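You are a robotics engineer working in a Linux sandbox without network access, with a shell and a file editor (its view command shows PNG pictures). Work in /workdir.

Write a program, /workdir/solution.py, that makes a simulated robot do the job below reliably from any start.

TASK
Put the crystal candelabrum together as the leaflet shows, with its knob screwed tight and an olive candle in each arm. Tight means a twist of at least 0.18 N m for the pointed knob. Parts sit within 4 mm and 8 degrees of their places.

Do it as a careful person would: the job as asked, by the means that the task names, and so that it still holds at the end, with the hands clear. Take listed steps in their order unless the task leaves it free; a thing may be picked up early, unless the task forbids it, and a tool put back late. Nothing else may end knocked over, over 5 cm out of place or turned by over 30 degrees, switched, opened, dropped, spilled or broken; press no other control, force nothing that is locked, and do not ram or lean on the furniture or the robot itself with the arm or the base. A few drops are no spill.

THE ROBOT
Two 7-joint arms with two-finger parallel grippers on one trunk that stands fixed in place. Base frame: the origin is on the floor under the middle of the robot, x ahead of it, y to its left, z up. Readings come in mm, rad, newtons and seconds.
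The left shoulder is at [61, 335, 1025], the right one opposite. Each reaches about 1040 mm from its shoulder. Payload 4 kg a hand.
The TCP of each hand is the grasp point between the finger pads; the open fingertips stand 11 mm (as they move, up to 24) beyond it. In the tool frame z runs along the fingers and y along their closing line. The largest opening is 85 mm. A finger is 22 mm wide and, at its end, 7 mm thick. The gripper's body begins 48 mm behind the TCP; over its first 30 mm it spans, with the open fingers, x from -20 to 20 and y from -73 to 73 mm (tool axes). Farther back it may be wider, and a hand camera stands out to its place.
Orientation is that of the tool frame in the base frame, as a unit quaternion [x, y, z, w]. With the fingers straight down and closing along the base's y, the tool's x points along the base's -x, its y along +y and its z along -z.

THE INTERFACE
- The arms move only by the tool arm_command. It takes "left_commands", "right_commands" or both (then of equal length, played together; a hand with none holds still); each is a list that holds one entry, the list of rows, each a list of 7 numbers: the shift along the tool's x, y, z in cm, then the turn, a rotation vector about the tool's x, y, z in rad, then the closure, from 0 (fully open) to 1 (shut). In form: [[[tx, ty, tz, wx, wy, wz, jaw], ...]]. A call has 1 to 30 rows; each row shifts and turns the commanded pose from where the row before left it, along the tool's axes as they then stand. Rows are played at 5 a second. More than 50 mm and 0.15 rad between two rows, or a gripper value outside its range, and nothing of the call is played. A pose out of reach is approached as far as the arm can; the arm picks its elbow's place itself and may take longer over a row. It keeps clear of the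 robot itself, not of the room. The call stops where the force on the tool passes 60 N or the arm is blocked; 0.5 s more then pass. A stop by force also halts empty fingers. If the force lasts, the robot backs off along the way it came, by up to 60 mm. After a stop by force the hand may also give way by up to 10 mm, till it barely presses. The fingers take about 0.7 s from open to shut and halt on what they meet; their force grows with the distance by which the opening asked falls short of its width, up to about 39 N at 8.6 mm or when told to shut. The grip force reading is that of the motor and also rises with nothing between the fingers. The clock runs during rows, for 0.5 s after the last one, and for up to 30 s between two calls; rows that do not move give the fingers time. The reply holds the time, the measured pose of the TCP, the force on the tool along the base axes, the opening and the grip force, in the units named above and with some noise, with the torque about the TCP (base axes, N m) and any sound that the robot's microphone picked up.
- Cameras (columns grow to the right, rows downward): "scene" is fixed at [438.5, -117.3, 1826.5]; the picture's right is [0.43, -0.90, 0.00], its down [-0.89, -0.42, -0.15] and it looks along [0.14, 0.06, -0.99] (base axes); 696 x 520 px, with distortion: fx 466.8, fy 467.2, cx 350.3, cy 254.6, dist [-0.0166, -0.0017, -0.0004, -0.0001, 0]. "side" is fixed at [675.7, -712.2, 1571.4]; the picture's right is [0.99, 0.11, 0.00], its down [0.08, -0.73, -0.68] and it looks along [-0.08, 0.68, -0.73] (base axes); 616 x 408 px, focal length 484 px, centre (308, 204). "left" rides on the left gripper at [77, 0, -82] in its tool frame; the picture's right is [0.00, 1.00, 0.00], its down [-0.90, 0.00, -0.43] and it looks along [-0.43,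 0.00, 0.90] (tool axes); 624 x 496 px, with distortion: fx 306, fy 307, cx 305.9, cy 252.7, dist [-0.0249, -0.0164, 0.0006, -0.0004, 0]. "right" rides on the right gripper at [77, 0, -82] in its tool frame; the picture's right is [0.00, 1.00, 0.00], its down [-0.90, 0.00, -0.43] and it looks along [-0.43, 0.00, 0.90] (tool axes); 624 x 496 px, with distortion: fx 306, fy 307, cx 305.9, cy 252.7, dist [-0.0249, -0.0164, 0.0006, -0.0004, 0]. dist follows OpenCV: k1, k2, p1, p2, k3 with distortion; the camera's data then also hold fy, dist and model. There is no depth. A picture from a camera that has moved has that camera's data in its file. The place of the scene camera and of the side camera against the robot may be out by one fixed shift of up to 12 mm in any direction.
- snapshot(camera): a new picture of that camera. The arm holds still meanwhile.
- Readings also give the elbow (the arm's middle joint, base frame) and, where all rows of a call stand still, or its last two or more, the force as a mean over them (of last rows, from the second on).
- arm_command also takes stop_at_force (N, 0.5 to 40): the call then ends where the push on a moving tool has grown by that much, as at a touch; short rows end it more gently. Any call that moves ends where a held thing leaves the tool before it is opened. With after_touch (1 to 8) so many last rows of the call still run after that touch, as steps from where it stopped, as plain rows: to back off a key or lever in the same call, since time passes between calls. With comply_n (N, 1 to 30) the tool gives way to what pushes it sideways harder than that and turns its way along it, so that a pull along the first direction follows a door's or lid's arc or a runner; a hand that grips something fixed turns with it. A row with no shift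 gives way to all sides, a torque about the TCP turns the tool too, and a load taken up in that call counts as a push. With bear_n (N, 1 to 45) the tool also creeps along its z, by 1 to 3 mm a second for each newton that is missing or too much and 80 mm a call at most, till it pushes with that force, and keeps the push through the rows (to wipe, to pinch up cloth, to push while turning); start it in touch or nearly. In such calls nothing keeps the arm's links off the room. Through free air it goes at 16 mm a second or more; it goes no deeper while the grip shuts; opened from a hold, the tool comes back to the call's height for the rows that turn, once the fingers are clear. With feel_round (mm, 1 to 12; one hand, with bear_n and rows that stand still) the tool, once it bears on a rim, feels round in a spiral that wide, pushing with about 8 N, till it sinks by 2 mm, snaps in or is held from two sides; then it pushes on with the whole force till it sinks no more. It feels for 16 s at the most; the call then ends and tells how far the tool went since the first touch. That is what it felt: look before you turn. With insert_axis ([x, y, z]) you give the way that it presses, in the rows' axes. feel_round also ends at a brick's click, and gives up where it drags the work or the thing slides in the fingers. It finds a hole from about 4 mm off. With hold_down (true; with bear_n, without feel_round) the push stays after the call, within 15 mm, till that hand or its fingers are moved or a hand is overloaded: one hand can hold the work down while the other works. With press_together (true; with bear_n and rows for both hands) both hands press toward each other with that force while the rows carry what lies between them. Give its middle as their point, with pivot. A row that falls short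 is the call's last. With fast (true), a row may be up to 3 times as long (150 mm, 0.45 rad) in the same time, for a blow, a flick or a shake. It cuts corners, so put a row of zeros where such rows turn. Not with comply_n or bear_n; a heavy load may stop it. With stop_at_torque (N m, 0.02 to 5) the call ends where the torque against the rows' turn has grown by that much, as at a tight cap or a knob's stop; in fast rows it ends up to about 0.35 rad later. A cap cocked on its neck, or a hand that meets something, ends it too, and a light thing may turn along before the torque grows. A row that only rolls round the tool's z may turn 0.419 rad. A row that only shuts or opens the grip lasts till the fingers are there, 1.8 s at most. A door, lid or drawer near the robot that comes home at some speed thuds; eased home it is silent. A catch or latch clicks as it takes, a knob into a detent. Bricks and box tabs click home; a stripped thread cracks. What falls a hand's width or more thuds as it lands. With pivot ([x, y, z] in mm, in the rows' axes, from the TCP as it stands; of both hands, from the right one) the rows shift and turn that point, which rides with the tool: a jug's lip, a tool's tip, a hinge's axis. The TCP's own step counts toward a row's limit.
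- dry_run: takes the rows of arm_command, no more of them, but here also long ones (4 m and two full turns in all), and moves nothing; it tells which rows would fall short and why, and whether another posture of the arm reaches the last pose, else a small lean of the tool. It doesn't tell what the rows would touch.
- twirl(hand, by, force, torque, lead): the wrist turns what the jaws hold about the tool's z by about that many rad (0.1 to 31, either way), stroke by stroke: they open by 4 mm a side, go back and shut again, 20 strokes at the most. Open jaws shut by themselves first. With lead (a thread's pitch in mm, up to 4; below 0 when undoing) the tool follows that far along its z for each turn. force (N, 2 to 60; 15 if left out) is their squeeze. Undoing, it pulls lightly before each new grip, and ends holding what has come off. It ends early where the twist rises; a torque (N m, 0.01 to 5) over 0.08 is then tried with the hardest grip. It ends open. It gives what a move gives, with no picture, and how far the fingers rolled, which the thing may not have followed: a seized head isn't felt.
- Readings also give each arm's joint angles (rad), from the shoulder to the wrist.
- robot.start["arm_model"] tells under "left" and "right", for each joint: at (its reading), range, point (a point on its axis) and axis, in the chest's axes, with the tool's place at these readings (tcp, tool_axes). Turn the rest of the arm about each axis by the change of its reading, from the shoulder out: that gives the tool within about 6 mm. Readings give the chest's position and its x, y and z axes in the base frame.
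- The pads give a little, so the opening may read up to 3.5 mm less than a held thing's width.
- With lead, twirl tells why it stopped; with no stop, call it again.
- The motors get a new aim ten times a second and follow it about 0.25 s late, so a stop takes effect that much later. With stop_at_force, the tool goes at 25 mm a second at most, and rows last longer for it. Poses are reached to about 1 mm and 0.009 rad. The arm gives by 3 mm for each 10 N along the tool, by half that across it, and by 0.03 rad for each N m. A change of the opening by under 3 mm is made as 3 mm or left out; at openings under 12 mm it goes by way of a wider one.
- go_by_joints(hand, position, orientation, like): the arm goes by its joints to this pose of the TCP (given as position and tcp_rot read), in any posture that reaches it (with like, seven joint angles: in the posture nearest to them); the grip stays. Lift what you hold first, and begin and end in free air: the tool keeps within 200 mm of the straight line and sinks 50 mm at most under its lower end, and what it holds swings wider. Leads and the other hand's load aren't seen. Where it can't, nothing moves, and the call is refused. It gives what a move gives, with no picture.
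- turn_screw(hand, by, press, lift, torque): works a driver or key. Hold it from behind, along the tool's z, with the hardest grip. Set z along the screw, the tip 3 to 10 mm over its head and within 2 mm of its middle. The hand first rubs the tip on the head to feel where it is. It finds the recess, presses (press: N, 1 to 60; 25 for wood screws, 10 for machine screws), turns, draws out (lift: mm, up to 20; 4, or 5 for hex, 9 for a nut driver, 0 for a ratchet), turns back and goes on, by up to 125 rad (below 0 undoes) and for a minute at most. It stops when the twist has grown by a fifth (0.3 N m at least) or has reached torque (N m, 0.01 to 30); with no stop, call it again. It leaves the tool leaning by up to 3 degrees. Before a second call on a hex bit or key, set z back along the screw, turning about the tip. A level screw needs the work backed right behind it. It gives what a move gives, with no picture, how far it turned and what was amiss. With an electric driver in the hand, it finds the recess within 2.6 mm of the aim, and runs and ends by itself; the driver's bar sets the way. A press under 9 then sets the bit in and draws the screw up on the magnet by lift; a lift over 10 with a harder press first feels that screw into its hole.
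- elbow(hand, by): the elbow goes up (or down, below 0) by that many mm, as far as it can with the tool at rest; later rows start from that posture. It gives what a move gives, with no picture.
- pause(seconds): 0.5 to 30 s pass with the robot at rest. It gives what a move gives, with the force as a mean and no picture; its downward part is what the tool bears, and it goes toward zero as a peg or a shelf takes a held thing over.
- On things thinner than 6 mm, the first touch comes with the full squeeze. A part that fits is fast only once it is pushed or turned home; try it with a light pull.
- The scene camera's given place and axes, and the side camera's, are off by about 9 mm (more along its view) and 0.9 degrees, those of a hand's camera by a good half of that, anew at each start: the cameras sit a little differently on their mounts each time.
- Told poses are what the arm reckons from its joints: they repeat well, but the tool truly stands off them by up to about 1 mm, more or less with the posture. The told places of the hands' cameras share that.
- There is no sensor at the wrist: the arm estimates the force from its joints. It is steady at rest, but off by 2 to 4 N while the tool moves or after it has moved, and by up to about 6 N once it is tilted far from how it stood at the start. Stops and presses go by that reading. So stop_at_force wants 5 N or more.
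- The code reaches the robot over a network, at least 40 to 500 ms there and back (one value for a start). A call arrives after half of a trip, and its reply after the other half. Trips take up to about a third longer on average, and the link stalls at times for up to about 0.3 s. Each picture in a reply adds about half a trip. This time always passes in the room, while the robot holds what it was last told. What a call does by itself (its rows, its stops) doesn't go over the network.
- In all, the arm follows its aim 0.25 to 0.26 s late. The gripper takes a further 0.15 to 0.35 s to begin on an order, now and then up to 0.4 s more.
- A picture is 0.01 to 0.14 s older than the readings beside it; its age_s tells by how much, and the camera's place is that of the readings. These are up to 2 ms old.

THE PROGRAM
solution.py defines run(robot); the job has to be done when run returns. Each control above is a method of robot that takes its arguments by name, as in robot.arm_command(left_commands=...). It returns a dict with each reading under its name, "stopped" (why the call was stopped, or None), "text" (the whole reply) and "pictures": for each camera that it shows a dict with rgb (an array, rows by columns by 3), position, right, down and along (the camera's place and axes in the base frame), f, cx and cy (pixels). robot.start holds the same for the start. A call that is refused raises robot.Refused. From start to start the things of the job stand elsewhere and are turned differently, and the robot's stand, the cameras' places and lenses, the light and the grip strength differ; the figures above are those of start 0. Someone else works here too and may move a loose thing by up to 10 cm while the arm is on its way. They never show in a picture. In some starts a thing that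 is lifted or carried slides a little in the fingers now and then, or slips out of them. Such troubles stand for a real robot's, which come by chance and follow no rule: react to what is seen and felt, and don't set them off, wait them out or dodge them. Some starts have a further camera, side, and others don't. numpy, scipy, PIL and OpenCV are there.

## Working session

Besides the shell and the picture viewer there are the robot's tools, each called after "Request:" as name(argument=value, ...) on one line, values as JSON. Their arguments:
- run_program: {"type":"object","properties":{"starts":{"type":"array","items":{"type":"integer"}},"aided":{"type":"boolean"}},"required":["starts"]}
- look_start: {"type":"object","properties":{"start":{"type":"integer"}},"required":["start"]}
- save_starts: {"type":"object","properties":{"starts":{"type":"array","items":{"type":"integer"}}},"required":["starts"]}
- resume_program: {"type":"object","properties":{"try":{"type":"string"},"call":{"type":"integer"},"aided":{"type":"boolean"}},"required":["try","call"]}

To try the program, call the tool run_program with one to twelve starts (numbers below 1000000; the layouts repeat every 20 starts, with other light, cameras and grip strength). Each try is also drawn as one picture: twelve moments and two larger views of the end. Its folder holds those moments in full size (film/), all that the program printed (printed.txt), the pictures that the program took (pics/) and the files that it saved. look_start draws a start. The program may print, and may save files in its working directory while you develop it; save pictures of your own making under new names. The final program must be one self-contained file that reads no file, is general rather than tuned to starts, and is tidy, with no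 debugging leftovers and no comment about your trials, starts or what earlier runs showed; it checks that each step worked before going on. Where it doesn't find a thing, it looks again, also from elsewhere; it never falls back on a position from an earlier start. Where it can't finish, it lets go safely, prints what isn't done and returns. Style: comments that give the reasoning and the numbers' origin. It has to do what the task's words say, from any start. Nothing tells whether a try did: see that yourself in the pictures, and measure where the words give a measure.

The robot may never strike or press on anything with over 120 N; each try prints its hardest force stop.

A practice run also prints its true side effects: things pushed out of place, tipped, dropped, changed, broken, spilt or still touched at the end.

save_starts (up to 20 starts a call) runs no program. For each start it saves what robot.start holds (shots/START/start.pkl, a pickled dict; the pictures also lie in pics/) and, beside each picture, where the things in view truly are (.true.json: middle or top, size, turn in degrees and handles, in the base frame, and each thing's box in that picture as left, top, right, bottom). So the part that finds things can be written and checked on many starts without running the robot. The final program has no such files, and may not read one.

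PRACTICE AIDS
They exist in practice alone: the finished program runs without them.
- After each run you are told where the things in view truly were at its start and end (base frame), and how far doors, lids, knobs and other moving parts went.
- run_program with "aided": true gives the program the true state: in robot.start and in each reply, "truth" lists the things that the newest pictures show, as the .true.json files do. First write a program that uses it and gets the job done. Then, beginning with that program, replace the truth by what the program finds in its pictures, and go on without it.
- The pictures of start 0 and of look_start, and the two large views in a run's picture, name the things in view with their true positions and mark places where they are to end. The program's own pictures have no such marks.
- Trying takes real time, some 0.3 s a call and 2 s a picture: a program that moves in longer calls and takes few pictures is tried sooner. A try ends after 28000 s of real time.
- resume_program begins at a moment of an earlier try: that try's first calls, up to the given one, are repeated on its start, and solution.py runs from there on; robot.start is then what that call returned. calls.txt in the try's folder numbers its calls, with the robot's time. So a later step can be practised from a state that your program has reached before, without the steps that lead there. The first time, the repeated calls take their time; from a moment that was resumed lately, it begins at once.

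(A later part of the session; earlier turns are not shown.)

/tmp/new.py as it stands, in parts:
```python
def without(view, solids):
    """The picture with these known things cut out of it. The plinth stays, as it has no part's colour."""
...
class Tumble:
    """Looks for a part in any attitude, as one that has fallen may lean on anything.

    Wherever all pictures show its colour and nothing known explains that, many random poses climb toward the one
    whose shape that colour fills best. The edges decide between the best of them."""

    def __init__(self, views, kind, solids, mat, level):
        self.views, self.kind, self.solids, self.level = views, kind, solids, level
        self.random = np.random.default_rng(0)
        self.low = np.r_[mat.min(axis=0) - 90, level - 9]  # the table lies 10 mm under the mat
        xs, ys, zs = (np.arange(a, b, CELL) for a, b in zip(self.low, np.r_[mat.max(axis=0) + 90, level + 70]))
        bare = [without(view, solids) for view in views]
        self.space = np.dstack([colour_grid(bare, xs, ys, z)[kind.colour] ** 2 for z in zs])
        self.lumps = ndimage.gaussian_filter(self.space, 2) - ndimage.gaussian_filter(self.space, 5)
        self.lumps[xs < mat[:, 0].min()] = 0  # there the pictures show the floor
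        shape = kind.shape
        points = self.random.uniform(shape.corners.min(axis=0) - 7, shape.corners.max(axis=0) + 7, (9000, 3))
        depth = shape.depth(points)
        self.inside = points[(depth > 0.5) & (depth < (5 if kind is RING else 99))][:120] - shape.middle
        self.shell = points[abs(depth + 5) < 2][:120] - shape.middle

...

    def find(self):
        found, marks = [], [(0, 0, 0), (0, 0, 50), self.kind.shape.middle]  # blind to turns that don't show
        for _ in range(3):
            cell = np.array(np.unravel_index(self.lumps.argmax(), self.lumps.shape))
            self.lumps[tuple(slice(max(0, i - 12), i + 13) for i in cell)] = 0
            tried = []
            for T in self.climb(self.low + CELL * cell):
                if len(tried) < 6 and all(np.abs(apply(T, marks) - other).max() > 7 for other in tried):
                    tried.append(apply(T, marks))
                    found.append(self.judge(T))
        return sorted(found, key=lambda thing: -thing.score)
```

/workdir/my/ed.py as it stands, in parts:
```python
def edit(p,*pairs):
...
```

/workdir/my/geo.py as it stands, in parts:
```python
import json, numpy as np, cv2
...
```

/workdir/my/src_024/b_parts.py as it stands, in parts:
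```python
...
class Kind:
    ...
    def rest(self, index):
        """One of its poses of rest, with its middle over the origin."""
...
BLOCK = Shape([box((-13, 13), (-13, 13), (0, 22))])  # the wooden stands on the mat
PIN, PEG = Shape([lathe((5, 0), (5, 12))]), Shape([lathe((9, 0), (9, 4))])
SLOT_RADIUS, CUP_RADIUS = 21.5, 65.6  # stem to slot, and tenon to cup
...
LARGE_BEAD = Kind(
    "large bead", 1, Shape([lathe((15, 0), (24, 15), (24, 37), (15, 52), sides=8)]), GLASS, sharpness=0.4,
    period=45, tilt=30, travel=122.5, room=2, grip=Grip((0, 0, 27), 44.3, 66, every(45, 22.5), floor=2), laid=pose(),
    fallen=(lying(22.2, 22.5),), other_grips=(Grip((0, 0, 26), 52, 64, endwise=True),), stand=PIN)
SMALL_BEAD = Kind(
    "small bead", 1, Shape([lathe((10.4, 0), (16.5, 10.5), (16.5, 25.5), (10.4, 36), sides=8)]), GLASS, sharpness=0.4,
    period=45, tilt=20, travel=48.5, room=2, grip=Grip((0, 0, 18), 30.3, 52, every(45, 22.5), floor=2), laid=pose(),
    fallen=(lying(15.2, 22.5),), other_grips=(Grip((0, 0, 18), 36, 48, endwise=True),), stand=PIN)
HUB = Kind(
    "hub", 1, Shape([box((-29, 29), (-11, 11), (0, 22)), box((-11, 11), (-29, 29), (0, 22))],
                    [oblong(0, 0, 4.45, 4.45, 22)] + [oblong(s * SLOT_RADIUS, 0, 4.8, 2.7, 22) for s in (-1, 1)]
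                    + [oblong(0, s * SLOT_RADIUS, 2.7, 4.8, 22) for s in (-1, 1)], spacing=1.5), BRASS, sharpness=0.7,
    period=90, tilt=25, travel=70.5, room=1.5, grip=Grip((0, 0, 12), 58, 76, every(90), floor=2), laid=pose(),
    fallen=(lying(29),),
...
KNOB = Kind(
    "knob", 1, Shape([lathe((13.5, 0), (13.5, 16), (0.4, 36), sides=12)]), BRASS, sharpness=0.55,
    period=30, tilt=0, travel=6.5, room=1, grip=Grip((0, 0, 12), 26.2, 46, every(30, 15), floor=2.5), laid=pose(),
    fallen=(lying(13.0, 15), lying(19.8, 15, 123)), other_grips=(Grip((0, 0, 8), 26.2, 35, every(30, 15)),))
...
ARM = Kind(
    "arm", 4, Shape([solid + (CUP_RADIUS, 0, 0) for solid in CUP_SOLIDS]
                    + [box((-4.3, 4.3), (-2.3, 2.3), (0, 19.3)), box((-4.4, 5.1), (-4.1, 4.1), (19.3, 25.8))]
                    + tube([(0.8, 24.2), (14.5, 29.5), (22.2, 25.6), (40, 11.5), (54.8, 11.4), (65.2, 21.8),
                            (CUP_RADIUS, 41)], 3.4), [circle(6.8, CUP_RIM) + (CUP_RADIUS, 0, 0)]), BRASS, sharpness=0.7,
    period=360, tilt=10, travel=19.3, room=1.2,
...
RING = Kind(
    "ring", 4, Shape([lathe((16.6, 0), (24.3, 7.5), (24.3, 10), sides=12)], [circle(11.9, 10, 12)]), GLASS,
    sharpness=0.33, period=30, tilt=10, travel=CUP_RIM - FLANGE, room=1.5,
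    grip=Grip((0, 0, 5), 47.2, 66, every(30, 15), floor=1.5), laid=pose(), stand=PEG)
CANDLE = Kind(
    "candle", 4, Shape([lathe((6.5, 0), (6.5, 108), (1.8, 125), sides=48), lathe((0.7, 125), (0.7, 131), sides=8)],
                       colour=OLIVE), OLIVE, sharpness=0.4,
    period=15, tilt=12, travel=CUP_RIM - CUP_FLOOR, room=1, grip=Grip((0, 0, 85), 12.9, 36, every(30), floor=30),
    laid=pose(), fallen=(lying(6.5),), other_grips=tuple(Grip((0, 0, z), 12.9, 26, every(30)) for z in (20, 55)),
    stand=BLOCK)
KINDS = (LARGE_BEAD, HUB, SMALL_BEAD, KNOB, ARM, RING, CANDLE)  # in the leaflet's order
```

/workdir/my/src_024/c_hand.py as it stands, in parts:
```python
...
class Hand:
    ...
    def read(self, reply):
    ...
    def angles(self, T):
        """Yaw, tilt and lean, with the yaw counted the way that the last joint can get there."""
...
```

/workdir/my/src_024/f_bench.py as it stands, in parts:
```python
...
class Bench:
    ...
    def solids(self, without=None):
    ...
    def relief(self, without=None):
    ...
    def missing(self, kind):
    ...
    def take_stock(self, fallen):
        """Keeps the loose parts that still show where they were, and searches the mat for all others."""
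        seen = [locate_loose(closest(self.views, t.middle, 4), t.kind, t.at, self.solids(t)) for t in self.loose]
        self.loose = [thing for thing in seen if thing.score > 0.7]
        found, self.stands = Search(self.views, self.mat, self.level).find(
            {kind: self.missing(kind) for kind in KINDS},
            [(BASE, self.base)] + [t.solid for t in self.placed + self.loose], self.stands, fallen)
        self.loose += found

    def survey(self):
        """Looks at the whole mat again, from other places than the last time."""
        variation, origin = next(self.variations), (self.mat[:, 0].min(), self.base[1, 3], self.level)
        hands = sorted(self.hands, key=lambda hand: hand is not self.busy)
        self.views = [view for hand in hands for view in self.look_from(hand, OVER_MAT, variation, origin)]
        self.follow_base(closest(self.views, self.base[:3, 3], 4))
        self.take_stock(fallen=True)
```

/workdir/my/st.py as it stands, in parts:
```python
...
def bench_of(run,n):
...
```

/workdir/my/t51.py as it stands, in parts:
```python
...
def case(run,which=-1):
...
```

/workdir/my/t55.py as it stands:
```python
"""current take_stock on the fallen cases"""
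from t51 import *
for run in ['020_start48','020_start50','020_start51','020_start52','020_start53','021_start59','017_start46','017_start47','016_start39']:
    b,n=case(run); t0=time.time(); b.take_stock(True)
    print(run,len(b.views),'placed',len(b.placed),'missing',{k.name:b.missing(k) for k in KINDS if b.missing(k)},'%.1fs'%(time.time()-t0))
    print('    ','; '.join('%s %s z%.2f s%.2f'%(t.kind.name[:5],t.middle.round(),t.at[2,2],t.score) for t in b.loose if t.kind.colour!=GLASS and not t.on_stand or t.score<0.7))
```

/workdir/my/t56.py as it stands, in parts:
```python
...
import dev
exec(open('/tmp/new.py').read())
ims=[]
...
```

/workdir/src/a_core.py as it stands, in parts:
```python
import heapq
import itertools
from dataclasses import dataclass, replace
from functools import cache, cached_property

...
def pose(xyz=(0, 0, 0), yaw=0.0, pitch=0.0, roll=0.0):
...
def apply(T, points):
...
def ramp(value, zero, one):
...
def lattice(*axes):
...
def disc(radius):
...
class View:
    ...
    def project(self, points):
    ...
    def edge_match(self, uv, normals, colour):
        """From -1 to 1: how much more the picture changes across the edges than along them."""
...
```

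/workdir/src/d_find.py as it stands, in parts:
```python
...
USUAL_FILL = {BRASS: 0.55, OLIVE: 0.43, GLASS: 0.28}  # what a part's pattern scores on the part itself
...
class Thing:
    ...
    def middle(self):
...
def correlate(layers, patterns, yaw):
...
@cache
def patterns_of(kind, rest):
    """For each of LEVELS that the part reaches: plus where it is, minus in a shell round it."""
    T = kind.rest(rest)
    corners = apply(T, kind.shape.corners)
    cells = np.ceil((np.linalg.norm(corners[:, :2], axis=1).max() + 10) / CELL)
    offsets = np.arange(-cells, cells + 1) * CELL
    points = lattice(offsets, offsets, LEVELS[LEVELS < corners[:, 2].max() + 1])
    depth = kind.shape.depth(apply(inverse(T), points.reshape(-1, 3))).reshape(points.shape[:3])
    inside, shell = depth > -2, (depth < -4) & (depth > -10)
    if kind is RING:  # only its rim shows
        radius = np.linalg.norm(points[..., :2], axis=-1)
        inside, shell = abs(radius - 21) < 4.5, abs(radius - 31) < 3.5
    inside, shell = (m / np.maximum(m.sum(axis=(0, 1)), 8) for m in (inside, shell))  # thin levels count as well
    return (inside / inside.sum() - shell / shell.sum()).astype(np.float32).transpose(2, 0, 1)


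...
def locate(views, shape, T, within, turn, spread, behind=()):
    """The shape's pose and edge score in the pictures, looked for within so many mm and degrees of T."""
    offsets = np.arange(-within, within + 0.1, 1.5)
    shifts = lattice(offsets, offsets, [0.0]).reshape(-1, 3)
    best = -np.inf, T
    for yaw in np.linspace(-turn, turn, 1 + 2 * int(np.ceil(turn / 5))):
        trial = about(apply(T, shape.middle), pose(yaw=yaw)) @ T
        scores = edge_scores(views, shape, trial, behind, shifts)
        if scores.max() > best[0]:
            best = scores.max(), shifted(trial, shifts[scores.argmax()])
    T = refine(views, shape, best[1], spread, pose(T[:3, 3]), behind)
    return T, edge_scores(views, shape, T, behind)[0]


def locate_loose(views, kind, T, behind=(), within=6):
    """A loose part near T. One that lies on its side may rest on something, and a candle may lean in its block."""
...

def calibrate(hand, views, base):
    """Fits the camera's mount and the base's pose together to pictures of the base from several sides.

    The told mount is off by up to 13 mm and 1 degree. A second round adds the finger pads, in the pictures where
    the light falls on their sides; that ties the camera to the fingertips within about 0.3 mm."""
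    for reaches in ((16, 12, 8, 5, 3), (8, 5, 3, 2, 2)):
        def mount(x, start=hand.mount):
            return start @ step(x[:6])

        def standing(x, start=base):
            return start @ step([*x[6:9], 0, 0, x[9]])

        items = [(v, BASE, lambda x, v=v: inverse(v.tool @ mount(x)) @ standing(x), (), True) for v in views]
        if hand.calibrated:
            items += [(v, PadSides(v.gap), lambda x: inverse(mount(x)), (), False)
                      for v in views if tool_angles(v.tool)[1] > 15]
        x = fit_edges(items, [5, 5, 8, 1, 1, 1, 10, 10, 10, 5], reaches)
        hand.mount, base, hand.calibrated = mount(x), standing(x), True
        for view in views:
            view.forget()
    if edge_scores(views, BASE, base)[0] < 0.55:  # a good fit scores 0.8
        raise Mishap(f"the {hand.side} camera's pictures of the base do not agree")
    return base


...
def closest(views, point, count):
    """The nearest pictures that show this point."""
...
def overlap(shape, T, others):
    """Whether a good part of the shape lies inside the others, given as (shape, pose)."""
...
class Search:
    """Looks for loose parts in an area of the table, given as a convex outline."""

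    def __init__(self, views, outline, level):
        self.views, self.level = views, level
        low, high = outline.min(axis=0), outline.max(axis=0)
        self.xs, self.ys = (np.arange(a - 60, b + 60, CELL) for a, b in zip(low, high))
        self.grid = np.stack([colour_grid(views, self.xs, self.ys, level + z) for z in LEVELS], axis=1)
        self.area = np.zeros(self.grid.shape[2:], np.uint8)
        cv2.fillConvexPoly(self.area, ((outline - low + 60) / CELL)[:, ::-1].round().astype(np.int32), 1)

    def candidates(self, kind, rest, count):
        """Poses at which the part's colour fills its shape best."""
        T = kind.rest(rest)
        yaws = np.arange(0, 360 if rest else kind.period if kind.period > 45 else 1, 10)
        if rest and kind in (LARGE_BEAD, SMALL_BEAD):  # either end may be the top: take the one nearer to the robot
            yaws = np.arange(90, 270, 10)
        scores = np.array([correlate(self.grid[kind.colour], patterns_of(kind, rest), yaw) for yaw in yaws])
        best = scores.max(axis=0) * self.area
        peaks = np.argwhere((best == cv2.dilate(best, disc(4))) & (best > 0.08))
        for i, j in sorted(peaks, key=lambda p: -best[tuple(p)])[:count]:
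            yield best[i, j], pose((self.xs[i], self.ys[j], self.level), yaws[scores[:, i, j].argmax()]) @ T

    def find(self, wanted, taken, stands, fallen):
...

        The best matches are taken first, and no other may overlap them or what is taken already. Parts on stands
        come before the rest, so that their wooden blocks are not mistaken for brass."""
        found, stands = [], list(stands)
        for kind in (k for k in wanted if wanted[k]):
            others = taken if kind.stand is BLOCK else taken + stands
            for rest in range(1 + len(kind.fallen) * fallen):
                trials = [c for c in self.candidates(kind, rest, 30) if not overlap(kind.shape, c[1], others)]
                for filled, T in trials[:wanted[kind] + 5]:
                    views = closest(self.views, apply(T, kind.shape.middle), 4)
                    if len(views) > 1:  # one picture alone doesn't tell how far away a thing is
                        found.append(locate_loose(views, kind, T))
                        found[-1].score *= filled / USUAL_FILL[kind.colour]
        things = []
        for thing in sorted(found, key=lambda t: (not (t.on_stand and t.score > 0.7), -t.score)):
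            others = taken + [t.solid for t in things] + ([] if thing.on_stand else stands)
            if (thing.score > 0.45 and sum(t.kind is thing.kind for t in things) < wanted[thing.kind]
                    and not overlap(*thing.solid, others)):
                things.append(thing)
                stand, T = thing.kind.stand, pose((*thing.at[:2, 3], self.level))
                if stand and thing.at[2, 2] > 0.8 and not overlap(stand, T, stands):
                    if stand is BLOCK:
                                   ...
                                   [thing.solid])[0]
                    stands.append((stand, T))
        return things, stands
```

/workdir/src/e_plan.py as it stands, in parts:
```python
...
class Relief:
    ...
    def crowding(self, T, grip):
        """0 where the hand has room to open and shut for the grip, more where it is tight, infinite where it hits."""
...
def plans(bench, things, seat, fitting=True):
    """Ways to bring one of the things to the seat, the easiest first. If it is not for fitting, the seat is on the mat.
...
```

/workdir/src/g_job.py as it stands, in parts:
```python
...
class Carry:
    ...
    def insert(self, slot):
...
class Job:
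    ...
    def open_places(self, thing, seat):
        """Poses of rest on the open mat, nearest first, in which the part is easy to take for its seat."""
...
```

View /tmp/v.png

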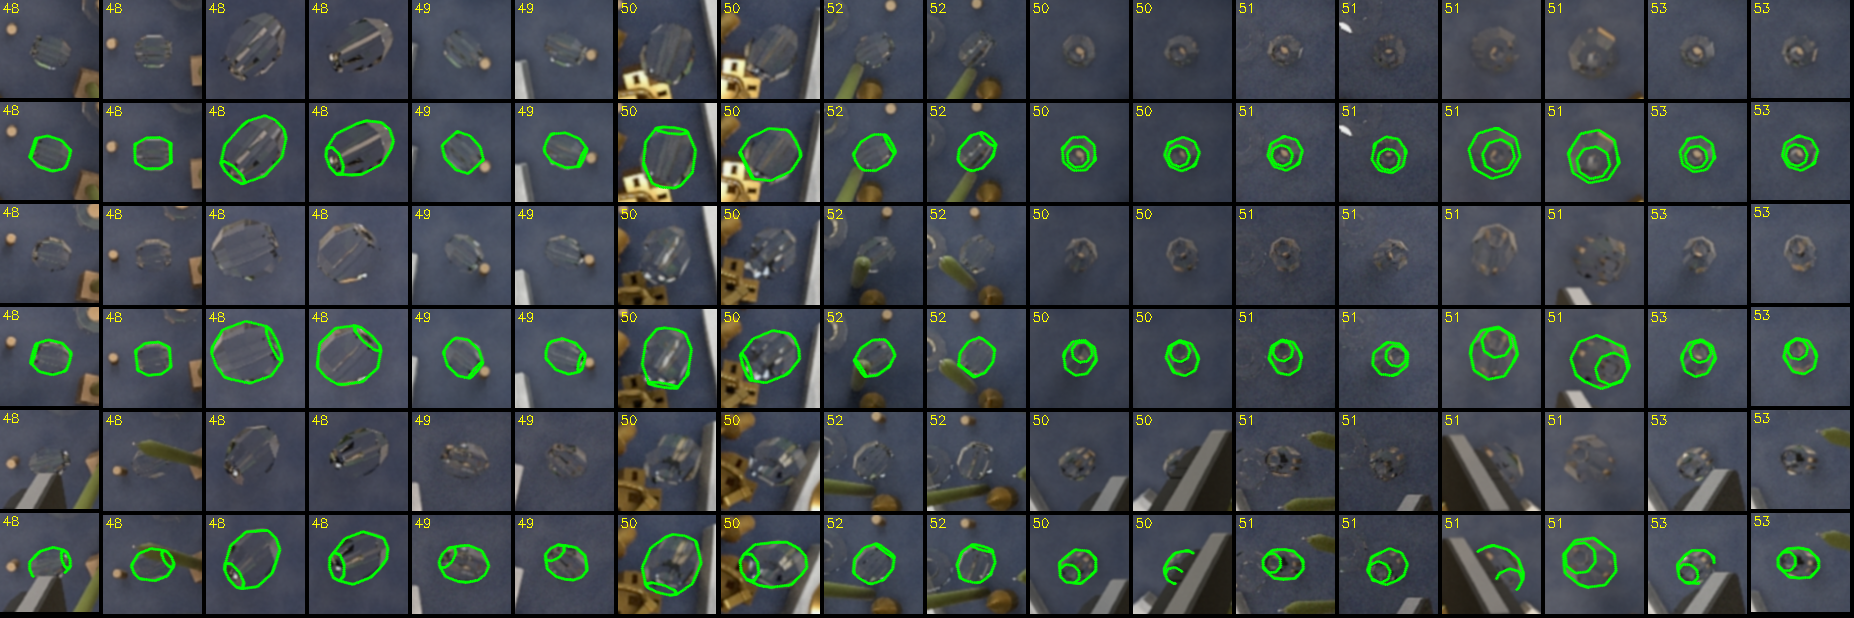

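```bash
cd /workdir/my; python3 - <<'EOF'
from ed import edit
new=open('/tmp/new.py').read()
new=new.replace("self.inside = points[(depth > 0.5) & (depth < (5 if kind is RING else 99))][:120] - shape.middle\n        self.shell = points[abs(depth + 5) < 2][:120] - shape.middle",
 "self.inside, self.shell = (points[among][:120] - shape.middle for among in (depth > 0.5, abs(depth + 5) < 2))")
new=new.replace("self.views, self.kind, self.solids, self.level = views, kind, solids, level","self.views, self.kind, self.solids = views, kind, solids")
new=new.replace('"""Looks for a part in any attitude,','"""Looks for a part of brass or wax in any attitude,')
new=new.replace('''    def find(self):
''','''    def find(self):
        """The best match. A true one scores 0.7 or more, a false one 0.45 at most."""
''').replace("return sorted(found, key=lambda thing: -thing.score)","return max(found, key=lambda thing: thing.score)")
edit('src/a_core.py',("import itertools\n","import itertools\nfrom copy import copy\n"))
edit('src/d_find.py',
("def patterns_of(kind, rest):","def patterns_of(kind):"),
("    T = kind.rest(rest)\n    corners","    T = kind.rest(0)\n    corners"),
("def calibrate(",'''def toppled(views, kind, T):
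    """The pose of a bead if it lies on its side at T. Its bore and its facets streak it along its axis."""
    def streaks(at):
        points, total = apply(at, 0.3 * kind.shape.middle + 0.7 * kind.shape.filling), 0
        for view in views:
            uv = view.project(points)
            along = view.project(points + at[:3, 2]) - uv
            total += view.edge_match(uv, along[:, ::-1] * (1, -1) / np.hypot(*along.T)[:, None], None).mean()
        return total

    # Either end may be the top: it is the one nearer to the robot.
    return max((pose(T[:3, 3], yaw) @ kind.rest(1) for yaw in range(90, 270, 5)), key=streaks)


def calibrate('''),
('"""Looks for loose parts in an area of the table, given as a convex outline."""','"""Looks for loose parts that stand as they are laid out, in an area of the table given as a convex outline."""'),
(("    def candidates(self, kind, rest, count):","        best = scores.max"),'''    def candidates(self, kind, count):
        """Poses at which the part's colour fills its shape best."""
        T, yaws = kind.rest(0), np.arange(0, kind.period if kind.period > 45 else 1, 10)
        scores = np.array([correlate(self.grid[kind.colour], patterns_of(kind), yaw) for yaw in yaws])
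'''),
(("        The best matches are taken first,","                things.append(thing)"),'''        The best matches are taken first, and no other may overlap them or what is taken already. Parts on stands
        come before the rest, so that their wooden blocks are not mistaken for brass. If parts may have fallen, beads
        are tried on their side as well, and a doubtful match of brass or wax is left to the search in any attitude."""
        found, stands = [], list(stands)
        for kind in (k for k in wanted if wanted[k]):
            others = taken if kind.stand is BLOCK else taken + stands
            trials = [c for c in self.candidates(kind, 30) if not overlap(kind.shape, c[1], others)]
            for filled, T in trials[:wanted[kind] + 5]:
                views = closest(self.views, apply(T, kind.shape.middle), 4)
                if len(views) > 1:  # one picture alone doesn't tell how far away a thing is
                    poses = [T, toppled(views, kind, T)] if fallen and kind.stand is PIN else [T]
                    found.append(max((locate_loose(views, kind, at) for at in poses), key=lambda t: t.score))
                    found[-1].score *= filled / USUAL_FILL[kind.colour]
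        things = []
        for thing in sorted(found, key=lambda t: (not (t.on_stand and t.score > 0.7), -t.score)):
            others = taken + [t.solid for t in things] + ([] if thing.on_stand else stands)
            if (thing.score > (0.7 if fallen and thing.kind.colour != GLASS else 0.45)
                    and sum(t.kind is thing.kind for t in things) < wanted[thing.kind]
                    and not overlap(*thing.solid, others)):
'''),
("        return things, stands\n","        return things, stands\n"+new))
edit('src/f_bench.py',
("""        self.loose += found
""","""        self.loose += found
        for kind in (kind for kind in KINDS if fallen and kind.colour != GLASS):
            while self.missing(kind):
                thing = Tumble(self.views, kind, self.solids(), self.mat, self.level).find()
                if thing.score < 0.6:
                    break
                self.loose.append(thing)
"""))
EOF
cd /workdir; python3 my/t55.py; python3 my/t57.py
```

```text
020_start48 8 placed 0 missing {} 14.1s
     hub [576. 125. 756.] z1.00 s0.96; knob [ 576. -135.  756.] z1.00 s1.16; arm [611. 143. 758.] z0.18 s1.02; arm [678. 109. 765.] z-0.64 s0.92
020_start50 8 placed 0 missing {'candle': 1} 17.3s
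     hub [574. 126. 757.] z1.00 s0.76; knob [ 576. -135.  757.] z1.00 s1.14; arm [615. 141. 765.] z-0.21 s0.88; arm [655. 221. 773.] z-0.13 s0.73
020_start51 8 placed 0 missing {} 12.5s
     hub [575. 126. 756.] z1.00 s1.02; knob [ 576. -135.  756.] z1.00 s1.30; ring [675. -89. 750.] z1.00 s0.57; arm [606. 250. 762.] z0.44 s1.13; arm [720. 249. 762.] z0.47 s0.94
020_start52 8 placed 0 missing {'arm': 1, 'ring': 1} 13.2s
     hub [575. 125. 756.] z1.00 s0.96; knob [ 565. -137.  757.] z1.00 s1.23; arm [748. 208. 758.] z0.12 s0.91
020_start53 8 placed 0 missing {} 14.1s
     hub [574. 125. 757.] z1.00 s1.02; knob [ 579. -119.  757.] z1.00 s1.22; arm [569. 211. 758.] z0.36 s0.86; arm [528. 249. 757.] z-0.23 s0.76
021_start59 8 placed 7 missing {} 7.4s
     arm [ 547. -109.  756.] z-0.12 s0.88
017_start46 8 placed 7 missing {} 8.5s
     arm [734. 256. 764.] z0.06 s0.96
017_start47 8 placed 5 missing {} 8.9s
     arm [621. 266. 762.] z0.48 s1.04
016_start39 8 placed 7 missing {} 2.0s
     arm [595. 153. 758.] z0.39 s0.88
020_start48 -2 {'large bead': 1} small [ 650. -180.  762.] ax[-0.1 -1.   0. ] s0.99
020_start48 -1 {} small [ 651. -180.  760.] ax[-0.1 -1.   0. ] s0.74; large [753.   5. 766.] ax[-0.5  0.8  0. ] s0.71
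020_start49 -2 {} large [670. 125. 770.] ax[0. 0. 1.] s0.87; small [ 668. -112.  761.] ax[-0.6 -0.8  0. ] s0.87
020_start49 -1 {} small [ 671. -113.  758.] ax[-0.5 -0.9  0. ] s0.90; large [670. 125. 770.] ax[0. 0. 1.] s0.87
020_start50 -2 {} small [ 660. -134.  764.] ax[0. 0. 1.] s1.50; large [615.  91. 767.] ax[-0.7  0.7 -0. ] s0.53
020_start50 -1 {} small [ 659. -135.  764.] ax[0. 0. 1.] s1.16; large [614.  91. 768.] ax[-0.9  0.4  0.1] s0.70
020_start51 -2 {} large [671. 126. 770.] ax[0. 0. 1.] s0.72; small [ 593. -315.  759.] ax[-1.  -0.1 -0. ] s0.56
020_start51 -1 {} small [ 659. -137.  763.] ax[0. 0. 1.] s0.77; large [670. 127. 770.] ax[0. 0. 1.] s0.70
020_start52 -2 {'ring': 1} large [669. 125. 770.] ax[0. 0. 1.] s1.03; small [ 614. -131.  761.] ax[-0.7  0.7  0. ] s0.78
020_start52 -1 {'ring': 1} small [ 614. -131.  760.] ax[-0.7  0.7 -0. ] s1.08; large [669. 125. 770.] ax[0. 0. 1.] s0.90
020_start53 -2 {} small [ 659. -136.  764.] ax[0. 0. 1.] s1.47; large [669. 126. 770.] ax[0. 0. 1.] s1.08
020_start53 -1 {} small [ 659. -136.  764.] ax[0. 0. 1.] s1.20; large [669. 125. 770.] ax[0. 0. 1.] s1.00
```

```bash
cd /workdir; cat > /tmp/t.py <<'EOF'
import sys; sys.path.insert(0,'/workdir/my')
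from t51 import *
import dev
for run,which,kind in (('020_start51',-2,SMALL_BEAD),('020_start48',-2,LARGE_BEAD),('020_start50',-2,LARGE_BEAD),('020_start49',-2,SMALL_BEAD),('020_start52',-2,SMALL_BEAD),('020_start52',-2,RING),('020_start51',-2,RING)):
    b,n=case(run,which); b.loose=[t for t in b.loose]; 
    for cut in (0,1):
        sol=b.solids(); views=[without(v,[s for s in sol if s[0] not in (PIN,PEG)]) for v in b.views] if cut else b.views
        S=Search(views,b.mat,b.level); print(run,kind.name,'cut',cut)
        for filled,T in [c for c in S.candidates(kind,30) if not overlap(kind.shape,c[1],sol)][:6]:
            vs=closest(views,apply(T,kind.shape.middle),4)
            if len(vs)<2: continue
            print('    ',T[:2,3].round(),'f%.2f'%(filled/0.28),['%.2f'%locate_loose(vs,kind,A).score for A in ([T,toppled(vs,kind,T)] if kind is not RING else [T])],end='')
        print()
EOF
python3 /tmp/t.py
```

```text
020_start51 small bead cut 0
     [ 592. -316.] f0.94 ['0.33', '0.60']     [685. 113.] f0.81 ['0.38', '0.34']     [682. 245.] f0.74 ['0.08', '0.13']     [ 532. -340.] f0.73 ['0.36', '0.37']     [ 526. -247.] f0.72 ['0.12', '0.19']     [ 562. -271.] f0.69 ['0.21', '0.28']
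020_start51 small bead cut 1
     [ 595. -316.] f0.94 ['0.04', '0.15']     [ 529. -337.] f0.83 ['0.36', '0.40']     [685. 113.] f0.80 ['0.38', '0.34']     [682. 245.] f0.74 ['0.08', '0.13']     [ 526. -295.] f0.70 ['0.09', '0.39']     [ 526. -238.] f0.69 ['0.19', '0.32']
020_start48 large bead cut 0
     [ 649. -179.] f1.18 ['0.28', '0.28']     [745.  22.] f0.84 ['0.09', '0.18']     [529. -50.] f0.72 ['0.39', '0.46']     [760. -11.] f0.65 ['0.23', '0.22']     [529.  19.] f0.58 ['0.38', '0.45']     [ 742. -170.] f0.56 ['0.23', '0.30']
020_start48 large bead cut 1
     [ 649. -179.] f1.21 ['0.26', '0.24']     [745.  22.] f0.84 ['0.09', '0.18']     [529. -50.] f0.70 ['0.43', '0.44']     [760. -11.] f0.65 ['0.23', '0.22']     [ 742. -170.] f0.60 ['0.23', '0.30']     [529.  19.] f0.57 ['0.38', '0.45']
020_start50 large bead cut 0
     [ 660. -134.] f1.32 ['0.22', '0.23']     [528. -50.] f0.77 ['0.39', '0.42']     [615.  88.] f0.74 ['0.55', '0.71']     [528.  16.] f0.68 ['0.38', '0.41']     [ 525. -290.] f0.58 ['0.10', '0.09']     [ 525. -233.] f0.56 ['0.17', '0.05']
020_start50 large bead cut 1
     [ 660. -134.] f1.32 ['0.22', '0.23']     [600.  88.] f0.89 ['0.39', '0.52']     [528. -50.] f0.75 ['0.38', '0.40']     [528.  16.] f0.68 ['0.38', '0.41']     [ 525. -245.] f0.62 ['0.19', '0.06']     [ 525. -290.] f0.50 ['0.07', '0.09']
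020_start49 small bead cut 0
     [ 672. -110.] f1.21 ['0.60', '0.72']     [531. -38.] f0.84 ['0.42', '0.65']     [ 525. -311.] f0.80 ['0.15', '0.26']     [672. 109.] f0.69 ['0.38', '0.32']     [690. 133.] f0.67 ['0.36', '0.19']     [ 594. -323.] f0.64 ['0.50', '0.96']
020_start49 small bead cut 1
     [ 672. -110.] f1.21 ['0.60', '0.72']     [531. -38.] f0.83 ['0.42', '0.64']     [ 525. -311.] f0.82 ['-0.04', '0.48']     [ 525. -242.] f0.73 ['0.32', '0.21']     [ 591. -236.] f0.69 ['0.11', '0.27']     [672. 109.] f0.69 ['0.38', '0.32']
020_start52 small bead cut 0
     [ 619. -136.] f1.07 ['0.34', '0.73']     [622. -85.] f0.82 ['0.42', '0.53']     [ 526. -310.] f0.78 ['0.05', '0.34']     [532. -46.] f0.77 ['0.42', '0.70']     [ 526. -235.] f0.71 ['0.17', '0.33']     [ 592. -235.] f0.69 ['0.44', '0.53']
020_start52 small bead cut 1
     [ 619. -136.] f1.07 ['0.34', '0.73']     [622. -85.] f0.81 ['0.41', '0.51']     [ 526. -310.] f0.80 ['0.01', '0.09']     [ 526. -238.] f0.79 ['0.17', '0.16']     [532. -43.] f0.77 ['0.44', '0.68']     [ 592. -238.] f0.75 ['0.04', '0.17']
020_start52 ring cut 0
     [ 613. -136.] f1.11 ['0.37']     [670. 128.] f1.04 ['0.58']     [ 712. -316.] f0.97 ['1.17']     [634. -79.] f0.80 ['0.89']     [ 535. -352.] f0.63 ['0.42']     [526. -43.] f0.60 ['0.29']
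020_start52 ring cut 1
     [ 613. -136.] f1.11 ['0.37']     [670. 128.] f1.04 ['0.58']     [ 712. -316.] f0.97 ['1.17']     [634. -79.] f0.90 ['0.88']     [ 535. -352.] f0.62 ['0.43']     [526. -40.] f0.58 ['0.21']
020_start51 ring cut 0
     [ 537. -358.] f0.81 ['0.44']     [672. 125.] f0.76 ['0.39']     [675. -88.] f0.73 ['0.80']     [525. -40.] f0.71 ['0.40']     [ 792. -316.] f0.69 ['1.09']     [ 663. -130.] f0.69 ['0.48']
020_start51 ring cut 1
     [ 534. -352.] f0.79 ['0.44']     [675. -88.] f0.78 ['0.81']     [672. 125.] f0.77 ['0.39']     [ 663. -130.] f0.71 ['0.48']     [525. -40.] f0.71 ['0.40']     [ 534. -271.] f0.71 ['0.27']
```

```bash
cd /workdir/my; python3 - <<'EOF'
from ed import edit
edit('src/d_find.py',
('''    def candidates(self, kind, count):
''','''    def odds(self, kind, stands):
        """Glass is easily mistaken for the mat's edge or for clutter, and is most likely near its stand."""
        homes = np.array([at[:2, 3] for shape, at in stands if shape is kind.stand])
        if kind.colour != GLASS or not len(homes):
            return self.area
        distance = np.linalg.norm(lattice(self.xs, self.ys)[:, :, None] - homes, axis=3).min(axis=2)
        return cv2.erode(self.area, disc(6)) * (0.8 + 0.45 * ramp(distance, 90, 20))

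    def candidates(self, kind, stands):
'''),
("best = scores.max(axis=0) * self.area","best = scores.max(axis=0) * self.odds(kind, stands)"),
("key=lambda p: -best[tuple(p)])[:count]","key=lambda p: -best[tuple(p)])[:30]"),
("self.candidates(kind, 30)","self.candidates(kind, stands)"))
EOF
cd /workdir; python3 my/t57.py;  python3 my/t55.py | head -10; grep -n "pin\|PIN" my/st.py | head -3
```

```text
020_start48 -2 {'large bead': 1} small [ 650. -180.  762.] ax[-0.1 -1.   0. ] s1.10
020_start48 -1 {} small [ 651. -180.  760.] ax[-0.1 -1.   0. ] s0.84; large [753.   5. 766.] ax[-0.5  0.8  0. ] s0.57
020_start49 -2 {} large [670. 125. 770.] ax[0. 0. 1.] s1.09; small [ 668. -112.  761.] ax[-0.6 -0.8  0. ] s1.03
020_start49 -1 {} large [670. 125. 770.] ax[0. 0. 1.] s1.09; small [ 671. -113.  758.] ax[-0.5 -0.9  0. ] s1.08
020_start50 -2 {} small [ 660. -134.  764.] ax[0. 0. 1.] s1.88; large [615.  91. 767.] ax[-0.7  0.7 -0. ] s0.50
020_start50 -1 {} small [ 659. -135.  764.] ax[0. 0. 1.] s1.45; large [614.  91. 768.] ax[-0.9  0.4  0.1] s0.67
020_start51 -2 {} large [671. 126. 770.] ax[0. 0. 1.] s0.90; small [ 660. -136.  763.] ax[0. 0. 1.] s0.85
020_start51 -1 {} small [ 659. -137.  763.] ax[0. 0. 1.] s0.96; large [670. 127. 770.] ax[0. 0. 1.] s0.88
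020_start52 -2 {'ring': 1} large [669. 125. 770.] ax[0. 0. 1.] s1.29; small [ 614. -131.  761.] ax[-0.7  0.7  0. ] s0.86
020_start52 -1 {'ring': 1} small [ 614. -131.  760.] ax[-0.7  0.7 -0. ] s1.18; large [669. 125. 770.] ax[0. 0. 1.] s1.13
020_start53 -2 {} small [ 659. -136.  764.] ax[0. 0. 1.] s1.83; large [669. 126. 770.] ax[0. 0. 1.] s1.35
020_start53 -1 {} small [ 659. -136.  764.] ax[0. 0. 1.] s1.50; large [669. 125. 770.] ax[0. 0. 1.] s1.25
020_start48 8 placed 0 missing {} 16.4s
     hub [576. 125. 756.] z1.00 s0.96; knob [ 576. -135.  756.] z1.00 s1.16; large [753.   5. 766.] z0.00 s0.57; arm [611. 143. 758.] z0.18 s1.02; arm [678. 109. 765.] z-0.64 s0.92
020_start50 8 placed 0 missing {'candle': 1} 20.8s
     hub [574. 126. 757.] z1.00 s0.76; knob [ 576. -135.  757.] z1.00 s1.14; large [614.  91. 768.] z0.06 s0.67; arm [615. 141. 765.] z-0.21 s0.88; arm [655. 221. 773.] z-0.13 s0.73
020_start51 8 placed 0 missing {} 16.8s
     hub [575. 126. 756.] z1.00 s1.02; knob [ 576. -135.  756.] z1.00 s1.30; ring [675. -89. 750.] z1.00 s0.46; arm [606. 250. 762.] z0.44 s1.13; arm [720. 249. 762.] z0.47 s0.94
020_start52 8 placed 0 missing {'arm': 1, 'ring': 1} 18.8s
     hub [575. 125. 756.] z1.00 s0.96; knob [ 565. -137.  757.] z1.00 s1.23; arm [748. 208. 758.] z0.12 s0.91
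020_start53 8 placed 0 missing {} 19.5s
     hub [574. 125. 757.] z1.00 s1.02; knob [ 579. -119.  757.] z1.00 s1.22; arm [569. 211. 758.] z0.36 s0.86; arm [528. 249. 757.] z-0.23 s0.76
```

```bash
cd /workdir; sed -i 's/(0.8 + 0.45 \* ramp(distance, 90, 20))/(0.9 + 0.4 * ramp(distance, 90, 20))/' src/d_find.py; cat > my/t59.py <<'EOF'
"""cache the fallen cases as benches (no views)"""
from t51 import *
out=[]
for run in ['020_start48','020_start49','020_start50','020_start51','020_start52','020_start53','021_start59','017_start46','017_start47','016_start39']:
    b,n=case(run); b.take_stock(True)
    out.append((run,dict(kind='',base=b.base,mat=b.mat,hands=[(0,0,0)]*2,busy=1,loose=[(x.kind.name,x.at) for x in b.loose],placed=[(x.kind.name,x.at) for x in b.placed],stands=[('BLOCK' if S is BLOCK else 'PIN' if S is PIN else 'PEG',T) for S,T in b.stands])))
os.makedirs('my/fallen',exist_ok=True)
for i,(run,s) in enumerate(out): pickle.dump(s,open('my/fallen/state_%03d.pkl'%int(run[-2:]),'wb'))
EOF
python3 my/t59.py; cat > my/t60.py <<'EOF'
"""can the fallen arms be brought in?"""
from st import *
for f in sorted(glob.glob('my/fallen/*.pkl')):
    n=int(f[-7:-4]); b=bench_of('/workdir/my/fallen',n); j=Job.__new__(Job); j.bench=b
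    # as at the arms' stage: the stack is on the stem, and only fallen arms are left
    b.loose=[t for t in b.loose if t.kind in (RING,CANDLE) or t.kind is ARM and not t.on_stand]
    b.placed=[Thing(k,b.base@pose((0,0,h))) for k,h in ((LARGE_BEAD,36),(HUB,88),(SMALL_BEAD,110),(KNOB,146))]
    for t in [t for t in b.loose if t.kind is ARM]:
        res=[]; t0=time.time()
        for yaw in (0,90,180,270):
            seat=b.base@pose((0,0,88),yaw)@pose((SLOT_RADIUS,0,2.7)); p=next(plans(b,[t],seat),None); how='direct'
            if p is None:
                how='NONE'
                if any(plans(b,[t],t.at,fitting=False)):
                    how='NOPLACE'
                    for at in itertools.islice(j.open_places(t,seat),25):
                        p=next(plans(b,[t],at,False),None)
                        if p: how='move'; break
            res.append(how+('' if p is None else '(%s %s c%s)'%(p.hand.side[0],p.hand.angles(p.pick).round().astype(int),b.relief(t).crowding(p.pick,p.grip))))
        print(n,t.middle.round(),t.at[2,:3].round(1),' '.join(res),'%.0fs'%(time.time()-t0),flush=True)
EOF
python3 my/t60.py
```

```text
39 [595. 153. 758.] [-0.1 -0.9  0.4] move(l [150   8  16] c0) NOPLACE direct(l [143 -16  17] c0) direct(l [143 -16  17] c0) 4s
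46 [734. 256. 764.] [-0.2  1.   0.1] direct(l [175  41  12] c6) direct(l [175  41  12] c6) move(l [172  31  11] c1.5) NOPLACE 4s
47 [621. 266. 762.] [-0.2  0.9  0.5] direct(l [178  46  11] c6) direct(l [180  50  12] c6) direct(l [180  50  12] c6) NOPLACE 3s
48 [611. 143. 758.] [0.  1.  0.2] move(l [266  25   3] c0) move(l [266  25   3] c0) move(l [85 -5 -3] c0) NOPLACE 6s
48 [678. 109. 765.] [ 0.5  0.6 -0.6] NOPLACE NOPLACE NOPLACE NOPLACE 20s
49 [644. 167. 758.] [0.1 1.  0.2] move(l [20 11  4] c0) move(l [20 11  4] c0) move(l [20 11  4] c0) NOPLACE 4s
50 [615. 141. 765.] [-0.2  1.  -0.2] move(l [138 -17 -12] c0) move(l [138 -17 -12] c0) move(l [138 -17 -12] c0) NOPLACE 5s
50 [655. 221. 773.] [-0.9 -0.5 -0.1] NOPLACE NOPLACE NOPLACE NOPLACE 19s
51 [606. 250. 762.] [-0.3  0.9  0.4] direct(l [ 52 -49  -5] c0) direct(l [ 52 -49  -5] c0) direct(l [232  49   5] c0) direct(r [-128   49    5] c0) 0s
51 [720. 249. 762.] [-0.5 -0.7  0.5] move(l [304  11  11] c0) NOPLACE direct(l [125 -16 -11] c0) direct(l [125 -16 -11] c0) 4s
52 [748. 208. 758.] [ 0.1 -1.   0.1] move(l [214  43  -8] c0) NOPLACE direct(l [ 59 -45 -24] c0) direct(l [ 59 -45 -24] c0) 4s
53 [569. 211. 758.] [0.  0.9 0.4] direct(l [129 -21 -23] c0) direct(l [129 -21 -23] c0) direct(l [ 93 -26  23] c0) NOPLACE 3s
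53 [528. 249. 757.] [ 0.3  0.9 -0.2] move(l [248  45  29] c0) move(l [ 57 -27 -23] c0) move(l [248  45  29] c0) NOPLACE 4s
59 [ 547. -109.  756.] [ 0.3  0.9 -0.1] move(r [-59  44  28] c0) move(r [-59  44  28] c0) move(r [-59  44  28] c0) NOPLACE 6s
```

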